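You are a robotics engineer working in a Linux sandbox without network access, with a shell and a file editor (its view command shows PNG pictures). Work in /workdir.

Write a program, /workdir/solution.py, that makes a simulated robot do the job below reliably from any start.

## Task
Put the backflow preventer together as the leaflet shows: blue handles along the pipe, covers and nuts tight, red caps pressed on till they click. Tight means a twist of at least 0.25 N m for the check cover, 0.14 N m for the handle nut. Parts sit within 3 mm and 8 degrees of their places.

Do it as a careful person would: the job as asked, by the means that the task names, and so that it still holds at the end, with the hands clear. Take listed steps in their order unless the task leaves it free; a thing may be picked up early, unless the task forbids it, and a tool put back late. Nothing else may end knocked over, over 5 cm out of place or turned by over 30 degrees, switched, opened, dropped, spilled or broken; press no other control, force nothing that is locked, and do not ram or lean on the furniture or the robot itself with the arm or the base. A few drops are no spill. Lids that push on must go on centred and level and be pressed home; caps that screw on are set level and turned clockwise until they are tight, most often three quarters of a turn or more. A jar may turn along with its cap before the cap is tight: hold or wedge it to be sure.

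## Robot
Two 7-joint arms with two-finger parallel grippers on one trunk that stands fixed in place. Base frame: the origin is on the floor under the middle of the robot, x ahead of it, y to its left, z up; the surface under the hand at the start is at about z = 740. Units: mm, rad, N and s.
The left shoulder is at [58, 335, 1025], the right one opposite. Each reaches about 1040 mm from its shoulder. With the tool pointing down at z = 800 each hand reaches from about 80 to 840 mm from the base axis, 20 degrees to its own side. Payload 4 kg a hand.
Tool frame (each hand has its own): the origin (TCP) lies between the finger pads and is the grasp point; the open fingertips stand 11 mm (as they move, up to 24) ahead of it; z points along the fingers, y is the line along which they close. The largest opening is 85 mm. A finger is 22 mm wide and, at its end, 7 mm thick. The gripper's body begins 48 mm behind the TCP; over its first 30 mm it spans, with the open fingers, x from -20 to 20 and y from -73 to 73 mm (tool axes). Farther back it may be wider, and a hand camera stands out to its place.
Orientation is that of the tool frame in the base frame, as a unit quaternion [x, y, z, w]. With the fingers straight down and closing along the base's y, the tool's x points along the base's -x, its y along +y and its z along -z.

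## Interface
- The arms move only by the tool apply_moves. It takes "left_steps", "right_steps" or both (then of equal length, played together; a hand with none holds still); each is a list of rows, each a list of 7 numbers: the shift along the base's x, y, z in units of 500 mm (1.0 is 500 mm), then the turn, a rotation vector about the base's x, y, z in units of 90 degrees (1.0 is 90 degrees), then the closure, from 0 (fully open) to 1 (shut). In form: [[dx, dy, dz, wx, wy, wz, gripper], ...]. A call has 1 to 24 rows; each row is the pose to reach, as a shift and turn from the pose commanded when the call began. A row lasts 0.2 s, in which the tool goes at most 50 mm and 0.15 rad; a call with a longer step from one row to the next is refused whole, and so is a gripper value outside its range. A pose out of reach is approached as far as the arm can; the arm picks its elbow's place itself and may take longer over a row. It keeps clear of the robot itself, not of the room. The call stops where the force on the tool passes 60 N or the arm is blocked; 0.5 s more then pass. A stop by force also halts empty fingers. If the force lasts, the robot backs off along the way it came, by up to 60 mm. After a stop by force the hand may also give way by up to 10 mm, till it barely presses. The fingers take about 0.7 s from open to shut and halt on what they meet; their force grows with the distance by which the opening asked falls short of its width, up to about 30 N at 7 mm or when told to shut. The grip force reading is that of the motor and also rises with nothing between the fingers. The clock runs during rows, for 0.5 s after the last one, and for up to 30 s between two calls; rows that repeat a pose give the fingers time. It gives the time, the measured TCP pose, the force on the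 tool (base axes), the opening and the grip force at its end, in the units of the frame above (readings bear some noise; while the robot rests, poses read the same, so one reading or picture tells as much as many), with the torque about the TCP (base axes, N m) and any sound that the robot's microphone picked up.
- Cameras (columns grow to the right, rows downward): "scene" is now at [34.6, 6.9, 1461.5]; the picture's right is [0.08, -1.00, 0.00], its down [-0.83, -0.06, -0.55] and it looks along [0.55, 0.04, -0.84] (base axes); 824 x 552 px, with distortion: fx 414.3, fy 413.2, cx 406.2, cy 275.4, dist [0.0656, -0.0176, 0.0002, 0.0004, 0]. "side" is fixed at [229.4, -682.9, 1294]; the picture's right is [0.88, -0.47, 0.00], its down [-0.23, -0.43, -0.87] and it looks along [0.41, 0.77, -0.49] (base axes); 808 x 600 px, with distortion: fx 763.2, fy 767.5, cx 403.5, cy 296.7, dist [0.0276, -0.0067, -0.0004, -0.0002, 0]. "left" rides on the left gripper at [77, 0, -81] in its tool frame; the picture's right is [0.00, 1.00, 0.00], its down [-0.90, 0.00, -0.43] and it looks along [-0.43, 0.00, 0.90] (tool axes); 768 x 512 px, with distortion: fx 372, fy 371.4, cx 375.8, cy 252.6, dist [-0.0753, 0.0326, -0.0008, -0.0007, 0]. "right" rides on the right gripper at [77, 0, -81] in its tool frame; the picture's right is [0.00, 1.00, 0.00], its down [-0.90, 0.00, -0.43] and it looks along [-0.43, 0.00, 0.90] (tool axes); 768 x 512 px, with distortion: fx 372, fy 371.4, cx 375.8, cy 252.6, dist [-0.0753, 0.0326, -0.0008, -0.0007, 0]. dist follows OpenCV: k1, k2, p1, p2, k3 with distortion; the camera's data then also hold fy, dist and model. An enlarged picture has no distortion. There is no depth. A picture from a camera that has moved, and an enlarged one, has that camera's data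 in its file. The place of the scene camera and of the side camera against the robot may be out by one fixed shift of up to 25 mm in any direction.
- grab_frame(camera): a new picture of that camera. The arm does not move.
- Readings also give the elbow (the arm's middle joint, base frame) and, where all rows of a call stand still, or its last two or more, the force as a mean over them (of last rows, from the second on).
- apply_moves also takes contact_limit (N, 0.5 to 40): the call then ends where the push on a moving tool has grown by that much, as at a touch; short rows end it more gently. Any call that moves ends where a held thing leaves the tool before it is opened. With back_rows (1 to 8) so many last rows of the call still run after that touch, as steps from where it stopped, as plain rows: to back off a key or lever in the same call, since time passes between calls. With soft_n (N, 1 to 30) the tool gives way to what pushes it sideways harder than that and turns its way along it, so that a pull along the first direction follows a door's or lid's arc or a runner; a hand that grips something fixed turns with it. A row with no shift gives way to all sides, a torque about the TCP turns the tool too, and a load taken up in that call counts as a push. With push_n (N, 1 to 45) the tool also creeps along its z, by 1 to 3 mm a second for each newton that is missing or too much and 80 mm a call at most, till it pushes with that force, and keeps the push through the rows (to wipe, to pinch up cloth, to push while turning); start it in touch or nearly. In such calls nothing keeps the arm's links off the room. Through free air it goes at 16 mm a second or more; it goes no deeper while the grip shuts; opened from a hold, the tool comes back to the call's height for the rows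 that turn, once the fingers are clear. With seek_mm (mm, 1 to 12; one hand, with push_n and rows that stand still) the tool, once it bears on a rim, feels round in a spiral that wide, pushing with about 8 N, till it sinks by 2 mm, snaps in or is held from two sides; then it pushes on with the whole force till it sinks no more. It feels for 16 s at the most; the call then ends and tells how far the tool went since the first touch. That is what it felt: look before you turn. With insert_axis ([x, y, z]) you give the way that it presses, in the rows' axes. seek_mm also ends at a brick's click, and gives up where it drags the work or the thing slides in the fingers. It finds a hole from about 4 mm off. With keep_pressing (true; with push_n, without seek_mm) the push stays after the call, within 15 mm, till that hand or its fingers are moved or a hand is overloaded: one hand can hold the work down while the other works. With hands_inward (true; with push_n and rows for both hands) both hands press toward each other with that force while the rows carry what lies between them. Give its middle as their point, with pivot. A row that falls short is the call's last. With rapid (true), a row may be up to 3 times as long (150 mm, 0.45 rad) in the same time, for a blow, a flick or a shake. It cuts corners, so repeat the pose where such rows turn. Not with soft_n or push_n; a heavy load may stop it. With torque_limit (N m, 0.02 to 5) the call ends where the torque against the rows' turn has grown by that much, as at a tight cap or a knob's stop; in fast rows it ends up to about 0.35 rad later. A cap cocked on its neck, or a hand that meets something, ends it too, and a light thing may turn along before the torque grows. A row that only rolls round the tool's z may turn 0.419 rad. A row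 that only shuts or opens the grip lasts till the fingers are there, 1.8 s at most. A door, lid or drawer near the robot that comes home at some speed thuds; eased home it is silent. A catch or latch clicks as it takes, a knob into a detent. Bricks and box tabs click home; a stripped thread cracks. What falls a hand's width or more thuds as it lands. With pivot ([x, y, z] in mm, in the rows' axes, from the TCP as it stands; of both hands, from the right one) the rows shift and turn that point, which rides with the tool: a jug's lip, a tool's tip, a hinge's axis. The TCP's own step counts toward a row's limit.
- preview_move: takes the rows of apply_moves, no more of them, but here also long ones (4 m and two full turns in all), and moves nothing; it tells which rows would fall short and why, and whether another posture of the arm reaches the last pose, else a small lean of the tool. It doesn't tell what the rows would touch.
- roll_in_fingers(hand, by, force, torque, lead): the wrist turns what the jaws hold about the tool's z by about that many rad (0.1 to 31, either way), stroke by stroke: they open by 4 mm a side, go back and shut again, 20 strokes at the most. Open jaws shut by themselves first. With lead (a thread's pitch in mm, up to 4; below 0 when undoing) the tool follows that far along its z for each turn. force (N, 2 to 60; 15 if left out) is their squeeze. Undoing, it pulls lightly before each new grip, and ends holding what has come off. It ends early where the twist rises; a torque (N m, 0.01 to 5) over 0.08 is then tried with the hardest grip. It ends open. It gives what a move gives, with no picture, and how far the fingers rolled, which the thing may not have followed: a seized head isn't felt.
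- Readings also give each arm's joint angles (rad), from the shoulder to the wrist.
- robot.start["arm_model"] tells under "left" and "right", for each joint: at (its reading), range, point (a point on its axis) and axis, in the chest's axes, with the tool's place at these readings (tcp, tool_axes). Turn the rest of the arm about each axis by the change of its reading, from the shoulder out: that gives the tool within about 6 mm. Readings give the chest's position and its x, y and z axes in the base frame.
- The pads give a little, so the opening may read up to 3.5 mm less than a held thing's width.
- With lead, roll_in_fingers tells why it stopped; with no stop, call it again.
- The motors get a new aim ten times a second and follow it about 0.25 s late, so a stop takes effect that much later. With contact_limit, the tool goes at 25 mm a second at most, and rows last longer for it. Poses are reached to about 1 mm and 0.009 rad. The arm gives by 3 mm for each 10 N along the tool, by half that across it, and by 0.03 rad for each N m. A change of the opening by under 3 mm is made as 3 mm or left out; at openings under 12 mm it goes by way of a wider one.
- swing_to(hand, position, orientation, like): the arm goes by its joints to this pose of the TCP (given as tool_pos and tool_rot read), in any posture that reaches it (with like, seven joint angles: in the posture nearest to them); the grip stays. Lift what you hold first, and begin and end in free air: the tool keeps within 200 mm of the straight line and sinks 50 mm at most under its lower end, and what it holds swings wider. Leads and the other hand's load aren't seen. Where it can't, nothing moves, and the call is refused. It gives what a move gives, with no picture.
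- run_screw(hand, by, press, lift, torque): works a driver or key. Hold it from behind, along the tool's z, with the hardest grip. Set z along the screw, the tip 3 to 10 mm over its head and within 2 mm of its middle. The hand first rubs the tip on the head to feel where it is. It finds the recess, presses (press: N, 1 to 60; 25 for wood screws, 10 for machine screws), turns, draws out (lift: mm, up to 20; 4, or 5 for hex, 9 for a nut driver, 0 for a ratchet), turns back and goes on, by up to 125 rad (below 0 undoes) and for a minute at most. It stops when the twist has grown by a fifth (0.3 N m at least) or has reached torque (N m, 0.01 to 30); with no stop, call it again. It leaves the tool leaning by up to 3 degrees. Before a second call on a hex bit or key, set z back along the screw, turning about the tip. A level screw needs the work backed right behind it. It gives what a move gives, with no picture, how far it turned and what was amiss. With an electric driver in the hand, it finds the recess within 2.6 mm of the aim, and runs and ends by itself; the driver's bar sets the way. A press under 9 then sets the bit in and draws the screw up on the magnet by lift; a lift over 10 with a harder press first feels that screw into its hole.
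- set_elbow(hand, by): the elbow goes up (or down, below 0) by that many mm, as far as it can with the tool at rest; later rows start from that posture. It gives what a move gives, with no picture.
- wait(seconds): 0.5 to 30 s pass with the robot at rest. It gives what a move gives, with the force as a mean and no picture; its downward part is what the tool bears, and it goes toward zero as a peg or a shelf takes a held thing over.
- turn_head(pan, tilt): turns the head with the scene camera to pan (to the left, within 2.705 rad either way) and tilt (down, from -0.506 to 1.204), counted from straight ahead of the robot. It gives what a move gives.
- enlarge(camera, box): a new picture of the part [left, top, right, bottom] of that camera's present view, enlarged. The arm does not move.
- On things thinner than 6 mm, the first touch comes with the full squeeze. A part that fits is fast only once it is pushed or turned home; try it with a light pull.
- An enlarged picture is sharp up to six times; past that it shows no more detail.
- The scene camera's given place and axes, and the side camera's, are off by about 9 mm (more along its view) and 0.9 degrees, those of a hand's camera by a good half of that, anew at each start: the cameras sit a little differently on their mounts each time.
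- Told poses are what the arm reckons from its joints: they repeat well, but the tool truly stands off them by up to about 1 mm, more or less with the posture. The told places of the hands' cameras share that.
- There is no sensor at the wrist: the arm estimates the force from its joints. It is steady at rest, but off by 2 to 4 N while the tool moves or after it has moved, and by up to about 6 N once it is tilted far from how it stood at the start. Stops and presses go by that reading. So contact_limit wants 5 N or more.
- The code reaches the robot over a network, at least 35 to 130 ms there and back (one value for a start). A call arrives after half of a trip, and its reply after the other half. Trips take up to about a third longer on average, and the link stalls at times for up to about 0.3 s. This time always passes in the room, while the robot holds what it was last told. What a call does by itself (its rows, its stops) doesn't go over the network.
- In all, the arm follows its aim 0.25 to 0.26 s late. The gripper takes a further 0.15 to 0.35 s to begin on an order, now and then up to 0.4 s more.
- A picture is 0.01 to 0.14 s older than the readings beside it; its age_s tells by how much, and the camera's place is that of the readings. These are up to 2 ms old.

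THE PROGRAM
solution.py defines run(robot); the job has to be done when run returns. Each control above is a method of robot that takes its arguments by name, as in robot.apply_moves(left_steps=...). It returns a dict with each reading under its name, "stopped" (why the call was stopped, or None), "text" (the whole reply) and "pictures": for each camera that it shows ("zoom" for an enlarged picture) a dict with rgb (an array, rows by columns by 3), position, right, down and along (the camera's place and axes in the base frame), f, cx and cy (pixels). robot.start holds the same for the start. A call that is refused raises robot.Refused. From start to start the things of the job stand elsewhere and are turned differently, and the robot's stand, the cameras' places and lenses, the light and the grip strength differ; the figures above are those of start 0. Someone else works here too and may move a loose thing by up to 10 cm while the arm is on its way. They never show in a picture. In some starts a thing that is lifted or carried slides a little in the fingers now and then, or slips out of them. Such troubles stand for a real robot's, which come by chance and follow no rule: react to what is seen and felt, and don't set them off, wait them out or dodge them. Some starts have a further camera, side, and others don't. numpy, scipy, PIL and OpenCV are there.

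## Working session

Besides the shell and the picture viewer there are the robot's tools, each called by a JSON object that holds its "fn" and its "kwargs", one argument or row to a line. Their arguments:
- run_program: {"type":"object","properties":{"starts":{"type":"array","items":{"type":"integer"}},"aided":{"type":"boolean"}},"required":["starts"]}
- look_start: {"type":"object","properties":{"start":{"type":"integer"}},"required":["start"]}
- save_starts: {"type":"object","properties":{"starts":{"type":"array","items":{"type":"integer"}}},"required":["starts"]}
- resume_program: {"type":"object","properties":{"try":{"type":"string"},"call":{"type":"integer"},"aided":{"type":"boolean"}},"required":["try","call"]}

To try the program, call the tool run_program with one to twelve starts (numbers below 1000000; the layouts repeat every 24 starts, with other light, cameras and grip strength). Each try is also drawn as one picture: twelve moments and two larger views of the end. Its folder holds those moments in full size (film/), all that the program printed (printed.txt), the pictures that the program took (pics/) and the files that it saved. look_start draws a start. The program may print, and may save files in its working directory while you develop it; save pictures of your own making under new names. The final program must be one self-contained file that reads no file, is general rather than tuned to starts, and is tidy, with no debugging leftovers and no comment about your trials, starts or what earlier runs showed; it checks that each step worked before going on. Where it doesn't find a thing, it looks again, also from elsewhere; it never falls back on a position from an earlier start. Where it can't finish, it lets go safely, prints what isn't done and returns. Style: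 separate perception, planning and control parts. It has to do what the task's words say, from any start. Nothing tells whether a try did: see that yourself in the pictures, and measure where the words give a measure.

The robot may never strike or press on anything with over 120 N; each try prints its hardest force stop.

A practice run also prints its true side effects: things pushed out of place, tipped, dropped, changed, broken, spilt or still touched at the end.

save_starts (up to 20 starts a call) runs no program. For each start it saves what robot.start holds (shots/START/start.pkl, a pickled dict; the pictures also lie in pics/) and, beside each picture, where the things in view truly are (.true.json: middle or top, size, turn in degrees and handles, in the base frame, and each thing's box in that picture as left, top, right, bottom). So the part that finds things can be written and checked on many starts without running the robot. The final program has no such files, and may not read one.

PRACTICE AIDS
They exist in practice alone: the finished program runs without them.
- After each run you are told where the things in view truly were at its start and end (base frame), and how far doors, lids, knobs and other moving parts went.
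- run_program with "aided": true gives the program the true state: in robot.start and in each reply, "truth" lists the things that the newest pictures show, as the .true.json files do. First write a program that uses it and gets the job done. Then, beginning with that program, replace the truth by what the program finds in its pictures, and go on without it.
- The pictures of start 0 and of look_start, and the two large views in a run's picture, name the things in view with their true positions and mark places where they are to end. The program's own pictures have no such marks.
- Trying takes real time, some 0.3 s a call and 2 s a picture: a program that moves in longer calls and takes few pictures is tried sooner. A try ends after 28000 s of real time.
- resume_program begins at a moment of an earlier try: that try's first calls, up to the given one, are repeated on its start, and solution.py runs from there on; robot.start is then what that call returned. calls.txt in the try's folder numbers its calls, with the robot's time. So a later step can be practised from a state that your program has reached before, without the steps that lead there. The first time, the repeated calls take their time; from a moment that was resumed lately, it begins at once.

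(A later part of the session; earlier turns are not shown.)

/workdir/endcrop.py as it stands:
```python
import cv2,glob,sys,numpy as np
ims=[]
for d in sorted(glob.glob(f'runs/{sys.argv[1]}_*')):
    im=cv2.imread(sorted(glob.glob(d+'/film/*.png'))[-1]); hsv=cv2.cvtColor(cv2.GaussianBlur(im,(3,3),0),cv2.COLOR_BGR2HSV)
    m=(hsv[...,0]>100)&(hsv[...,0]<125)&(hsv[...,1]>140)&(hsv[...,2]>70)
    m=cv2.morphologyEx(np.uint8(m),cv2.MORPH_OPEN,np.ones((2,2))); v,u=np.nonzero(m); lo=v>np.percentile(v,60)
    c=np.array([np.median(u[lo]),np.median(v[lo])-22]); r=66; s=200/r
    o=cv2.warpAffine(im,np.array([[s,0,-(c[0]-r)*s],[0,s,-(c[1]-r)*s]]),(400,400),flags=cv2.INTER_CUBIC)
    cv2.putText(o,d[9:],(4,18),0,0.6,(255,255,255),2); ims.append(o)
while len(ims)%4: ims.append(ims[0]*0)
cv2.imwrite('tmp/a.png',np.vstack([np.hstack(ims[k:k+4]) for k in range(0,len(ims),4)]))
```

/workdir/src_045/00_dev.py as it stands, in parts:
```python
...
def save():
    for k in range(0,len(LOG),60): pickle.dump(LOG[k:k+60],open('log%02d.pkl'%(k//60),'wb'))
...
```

```bash
cd /workdir; md5sum solution.py runs/046_start254/solution.py runs/047_start240/solution.py; grep -nE "open\(|import (os|pickle|json|time)|#DEV|truth" solution.py; cat runs/04[67]_*/printed.txt | sed 's/stopped in row [0-9]* ([a-z ]*): //' | sort | uniq -c | sort -rn; echo; grep -lE "left the tool|not in the hand|has slipped" runs/04[67]_*/printed.txt; rm -f tmp/a.png; python3 endcrop.py 047
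```

```text
513664db9e3bb425213b26fd9cf114fe  solution.py
513664db9e3bb425213b26fd9cf114fe  runs/046_start254/solution.py
513664db9e3bb425213b26fd9cf114fe  runs/047_start240/solution.py
     16 The backflow preventer is put together.
      5 Setback at the nuts: the nut is not where it was seen
      3 Setback at the seats: the seat is not where it was seen
      3 Setback at the seats: the seat has moved
      2 Setback at the poppets: the fingers did not close on the poppet as planned
      2 Setback at the gaskets: the held thing left the tool; the commanded pose is now the measured one
      1 While clearing the right hand: a pose was out of reach
      1 Setback at the springs: the held thing left the tool; the commanded pose is now the measured one
      1 Setback at the poppets: the poppet is not where it was seen
      1 Setback at the poppets: the fingers met something beside the poppet
      1 Setback at the nuts: the nut has slipped from the hand
      1 Setback at the nuts: the held thing left the tool; the commanded pose is now the measured one
      1 Setback at the nuts: no nut was found
      1 Setback at the gaskets: the gasket is not in the hand
      1 Setback at the gaskets: the gasket has swung round in the fingers
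      1 Setback at the gaskets: the gasket has not come off its peg
      1 Setback at the gaskets: the gasket has moved
      1 Setback at the covers: the spring is no longer seen at its place
      1 Setback at the caps: the held thing left the tool; the commanded pose is now the measured one
      1 Setback at the caps: the cap is not in the hand

runs/046_start244/printed.txt
runs/047_start228/printed.txt
runs/047_start233/printed.txt
runs/047_start234/printed.txt
runs/047_start235/printed.txt
```

View /workdir/tmp/a.png

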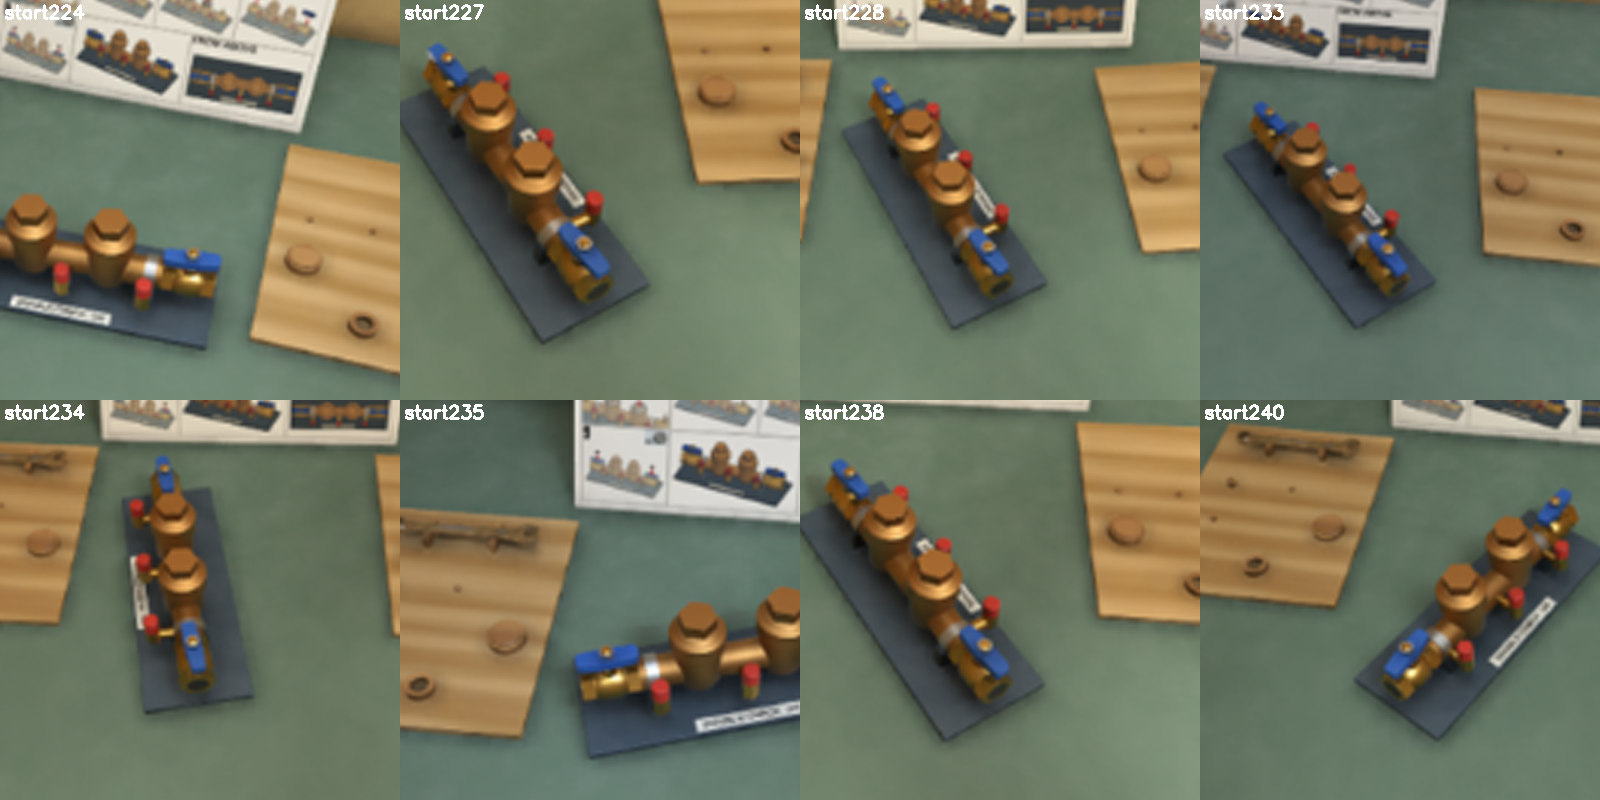

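```bash
cd /workdir && md5sum solution.py final_solution.py && ls runs/047_start235/ runs/047_start235/film && tail -n 40 runs/047_start235/printed.txt && grep -n "open(\|pickle\|imwrite\|truth\|np.load\|np.save" solution.py
```

```text
513664db9e3bb425213b26fd9cf114fe  solution.py
513664db9e3bb425213b26fd9cf114fe  final_solution.py
runs/047_start235/:
calls.txt
film
film.png
pics
printed.txt
solution.py

runs/047_start235/film:
00_0s.png
01_52s.png
02_104s.png
03_184s.png
04_287s.png
05_450s.png
06_632s.png
07_824s.png
08_1051s.png
09_1327s.png
10_1674s.png
11_1993s.png
Setback at the springs: stopped in row 7 (right hand): the held thing left the tool; the commanded pose is now the measured one
Setback at the gaskets: the gasket has not come off its peg
Setback at the nuts: no nut was found
Setback at the nuts: the nut has slipped from the hand
The backflow preventer is put together.
```

View /workdir/runs/047_start235/film.png

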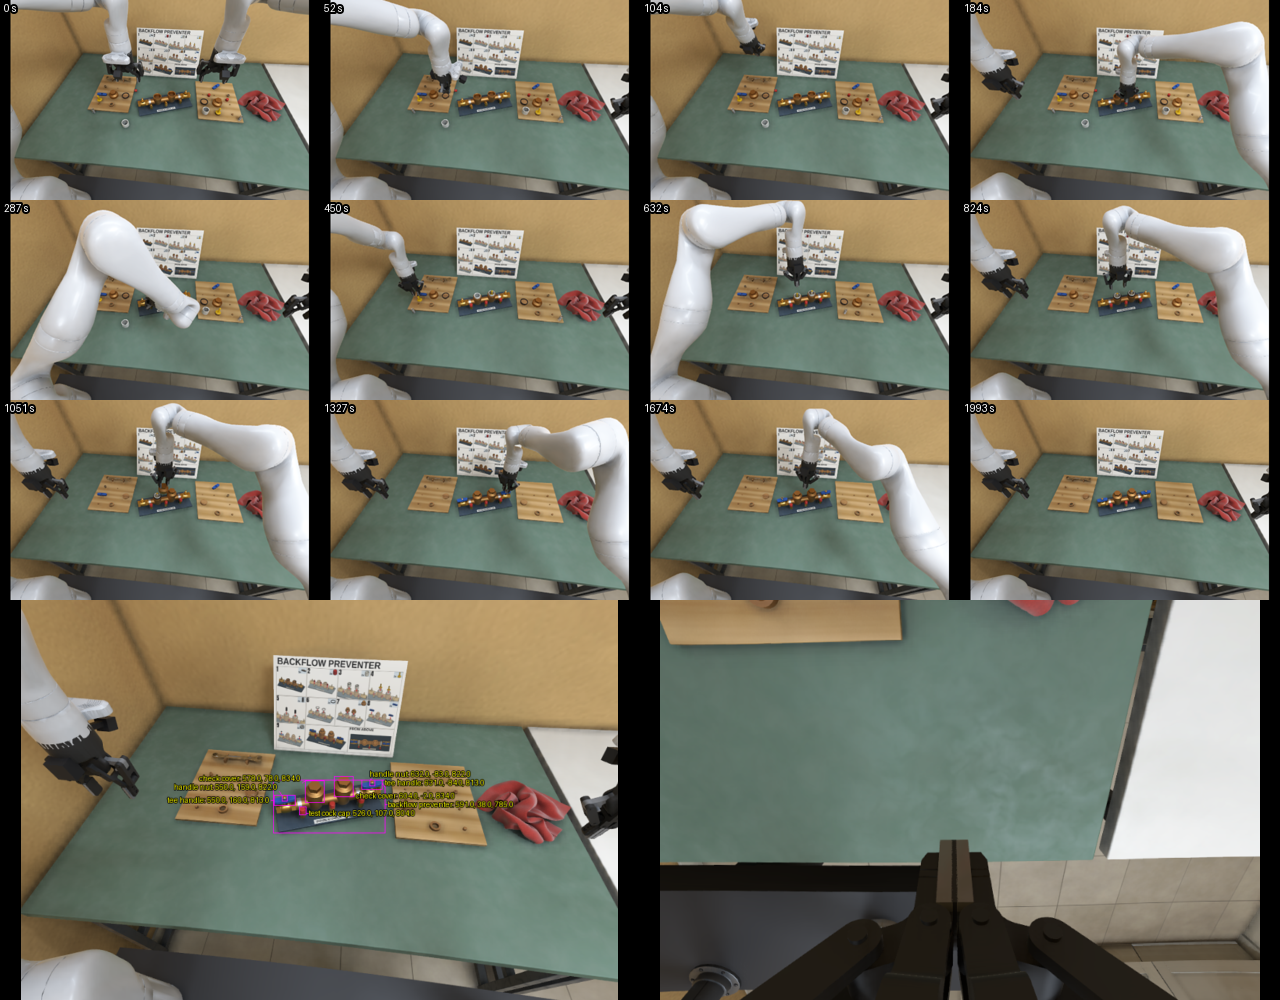

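```bash
cd /workdir && for d in runs/046_* runs/047_*; do echo "== $d"; cat $d/printed.txt; done; cmp solution.py runs/047_start235/solution.py && echo same
```

```text
== runs/046_start222
The backflow preventer is put together.
== runs/046_start225
The backflow preventer is put together.
== runs/046_start226
Setback at the gaskets: the gasket has moved
Setback at the nuts: the nut is not where it was seen
The backflow preventer is put together.
== runs/046_start231
Setback at the seats: the seat has moved
Setback at the seats: the seat is not where it was seen
Setback at the nuts: the nut is not where it was seen
The backflow preventer is put together.
== runs/046_start239
Setback at the nuts: the nut is not where it was seen
The backflow preventer is put together.
== runs/046_start243
The backflow preventer is put together.
== runs/046_start244
Setback at the caps: stopped in row 7 (left hand): the held thing left the tool; the commanded pose is now the measured one
The backflow preventer is put together.
== runs/046_start254
Setback at the poppets: the fingers did not close on the poppet as planned
Setback at the poppets: the poppet is not where it was seen
Setback at the poppets: the fingers met something beside the poppet
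Setback at the poppets: the fingers did not close on the poppet as planned
The backflow preventer is put together.
== runs/047_start224
The backflow preventer is put together.
== runs/047_start227
Setback at the seats: the seat has moved
Setback at the seats: the seat is not where it was seen
Setback at the nuts: the nut is not where it was seen
The backflow preventer is put together.
== runs/047_start228
Setback at the seats: the seat has moved
Setback at the seats: the seat is not where it was seen
Setback at the gaskets: stopped in row 10 (right hand): the held thing left the tool; the commanded pose is now the measured one
Setback at the gaskets: the gasket is not in the hand
The backflow preventer is put together.
== runs/047_start233
Setback at the caps: the cap is not in the hand
The backflow preventer is put together.
== runs/047_start234
Setback at the gaskets: the gasket has swung round in the fingers
While clearing the right hand: a pose was out of reach
Setback at the gaskets: stopped in row 15 (left hand): the held thing left the tool; the commanded pose is now the measured one
Setback at the nuts: stopped in row 13 (right hand): the held thing left the tool; the commanded pose is now the measured one
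The backflow preventer is put together.
== runs/047_start235
Setback at the springs: stopped in row 7 (right hand): the held thing left the tool; the commanded pose is now the measured one
Setback at the gaskets: the gasket has not come off its peg
Setback at the nuts: no nut was found
Setback at the nuts: the nut has slipped from the hand
The backflow preventer is put together.
== runs/047_start238
Setback at the covers: the spring is no longer seen at its place
Setback at the nuts: the nut is not where it was seen
The backflow preventer is put together.
== runs/047_start240
The backflow preventer is put together.
same
```

```bash
cd /workdir && python3 -c "
from PIL import Image
import glob
a=Image.open(glob.glob('runs/047_start235/film/11_*.png')[0]).convert('RGB'); print(a.size)
b=Image.open(glob.glob('runs/047_start224/film/11_*.png')[0]).convert('RGB'); print(b.size)
W,H=a.size
ca=a.crop((int(W*.39),int(H*.40),int(W*.65),int(H*.62))); ca=ca.resize((ca.width*6,ca.height*6),Image.LANCZOS)
ca.save('tmp/c235.png')
b.resize((b.width*2,b.height*2),Image.LANCZOS).save('tmp/c224.png')
"
```

```text
(640, 400)
(640, 400)
```

View /workdir/tmp/c235.png

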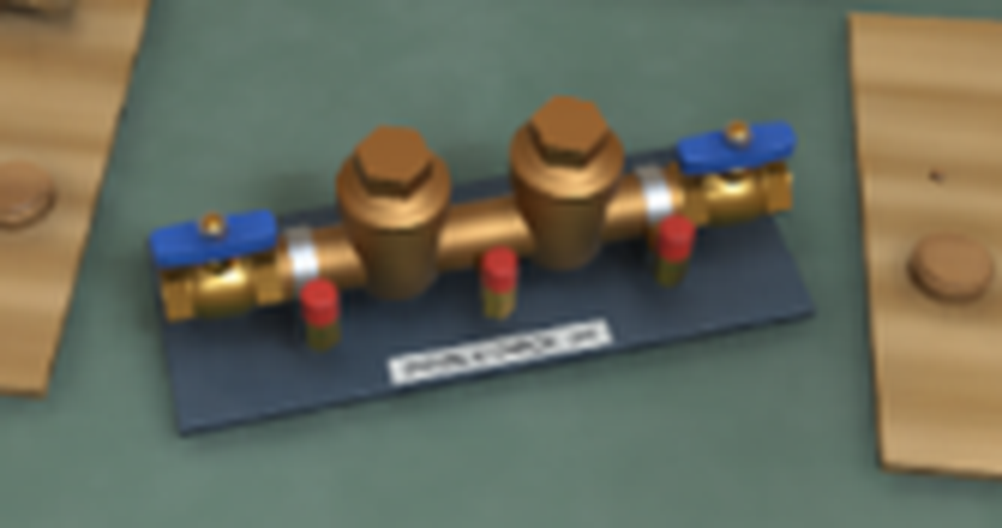

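View /workdir/tmp/c224.png

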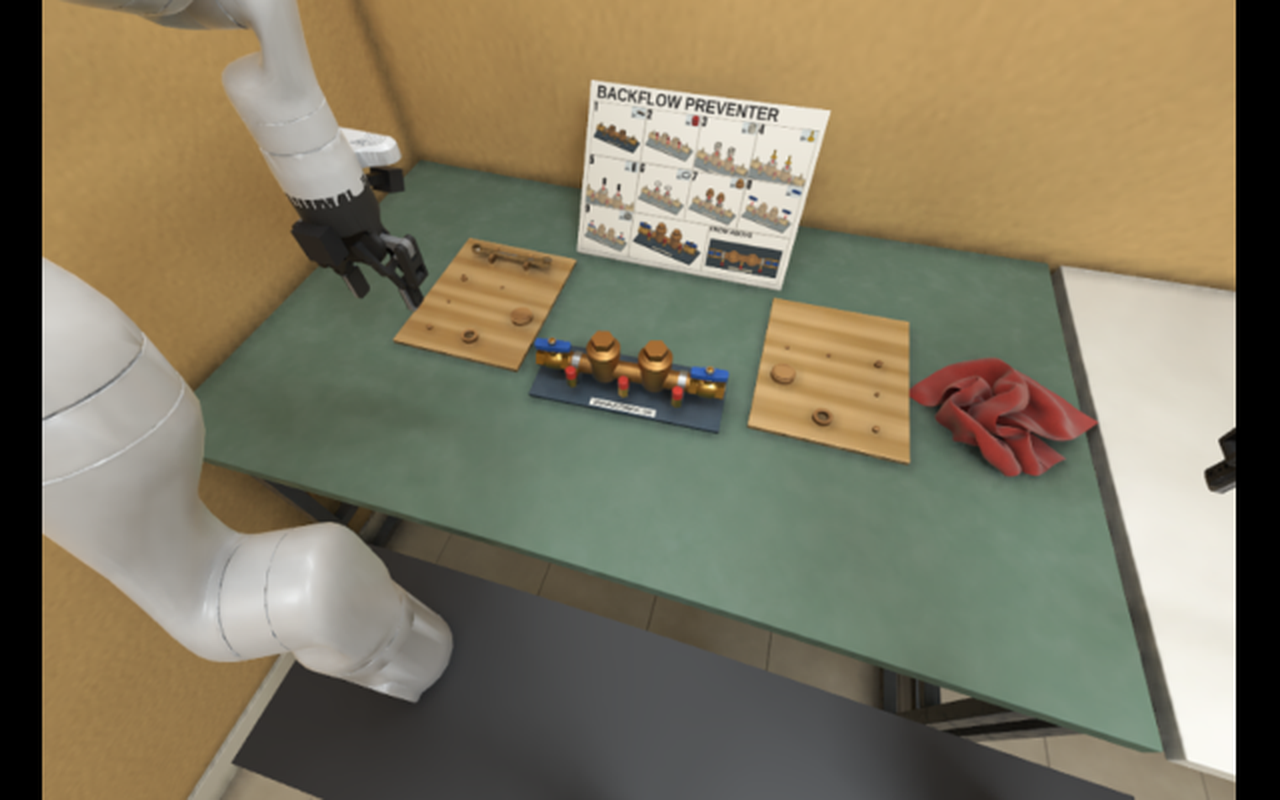

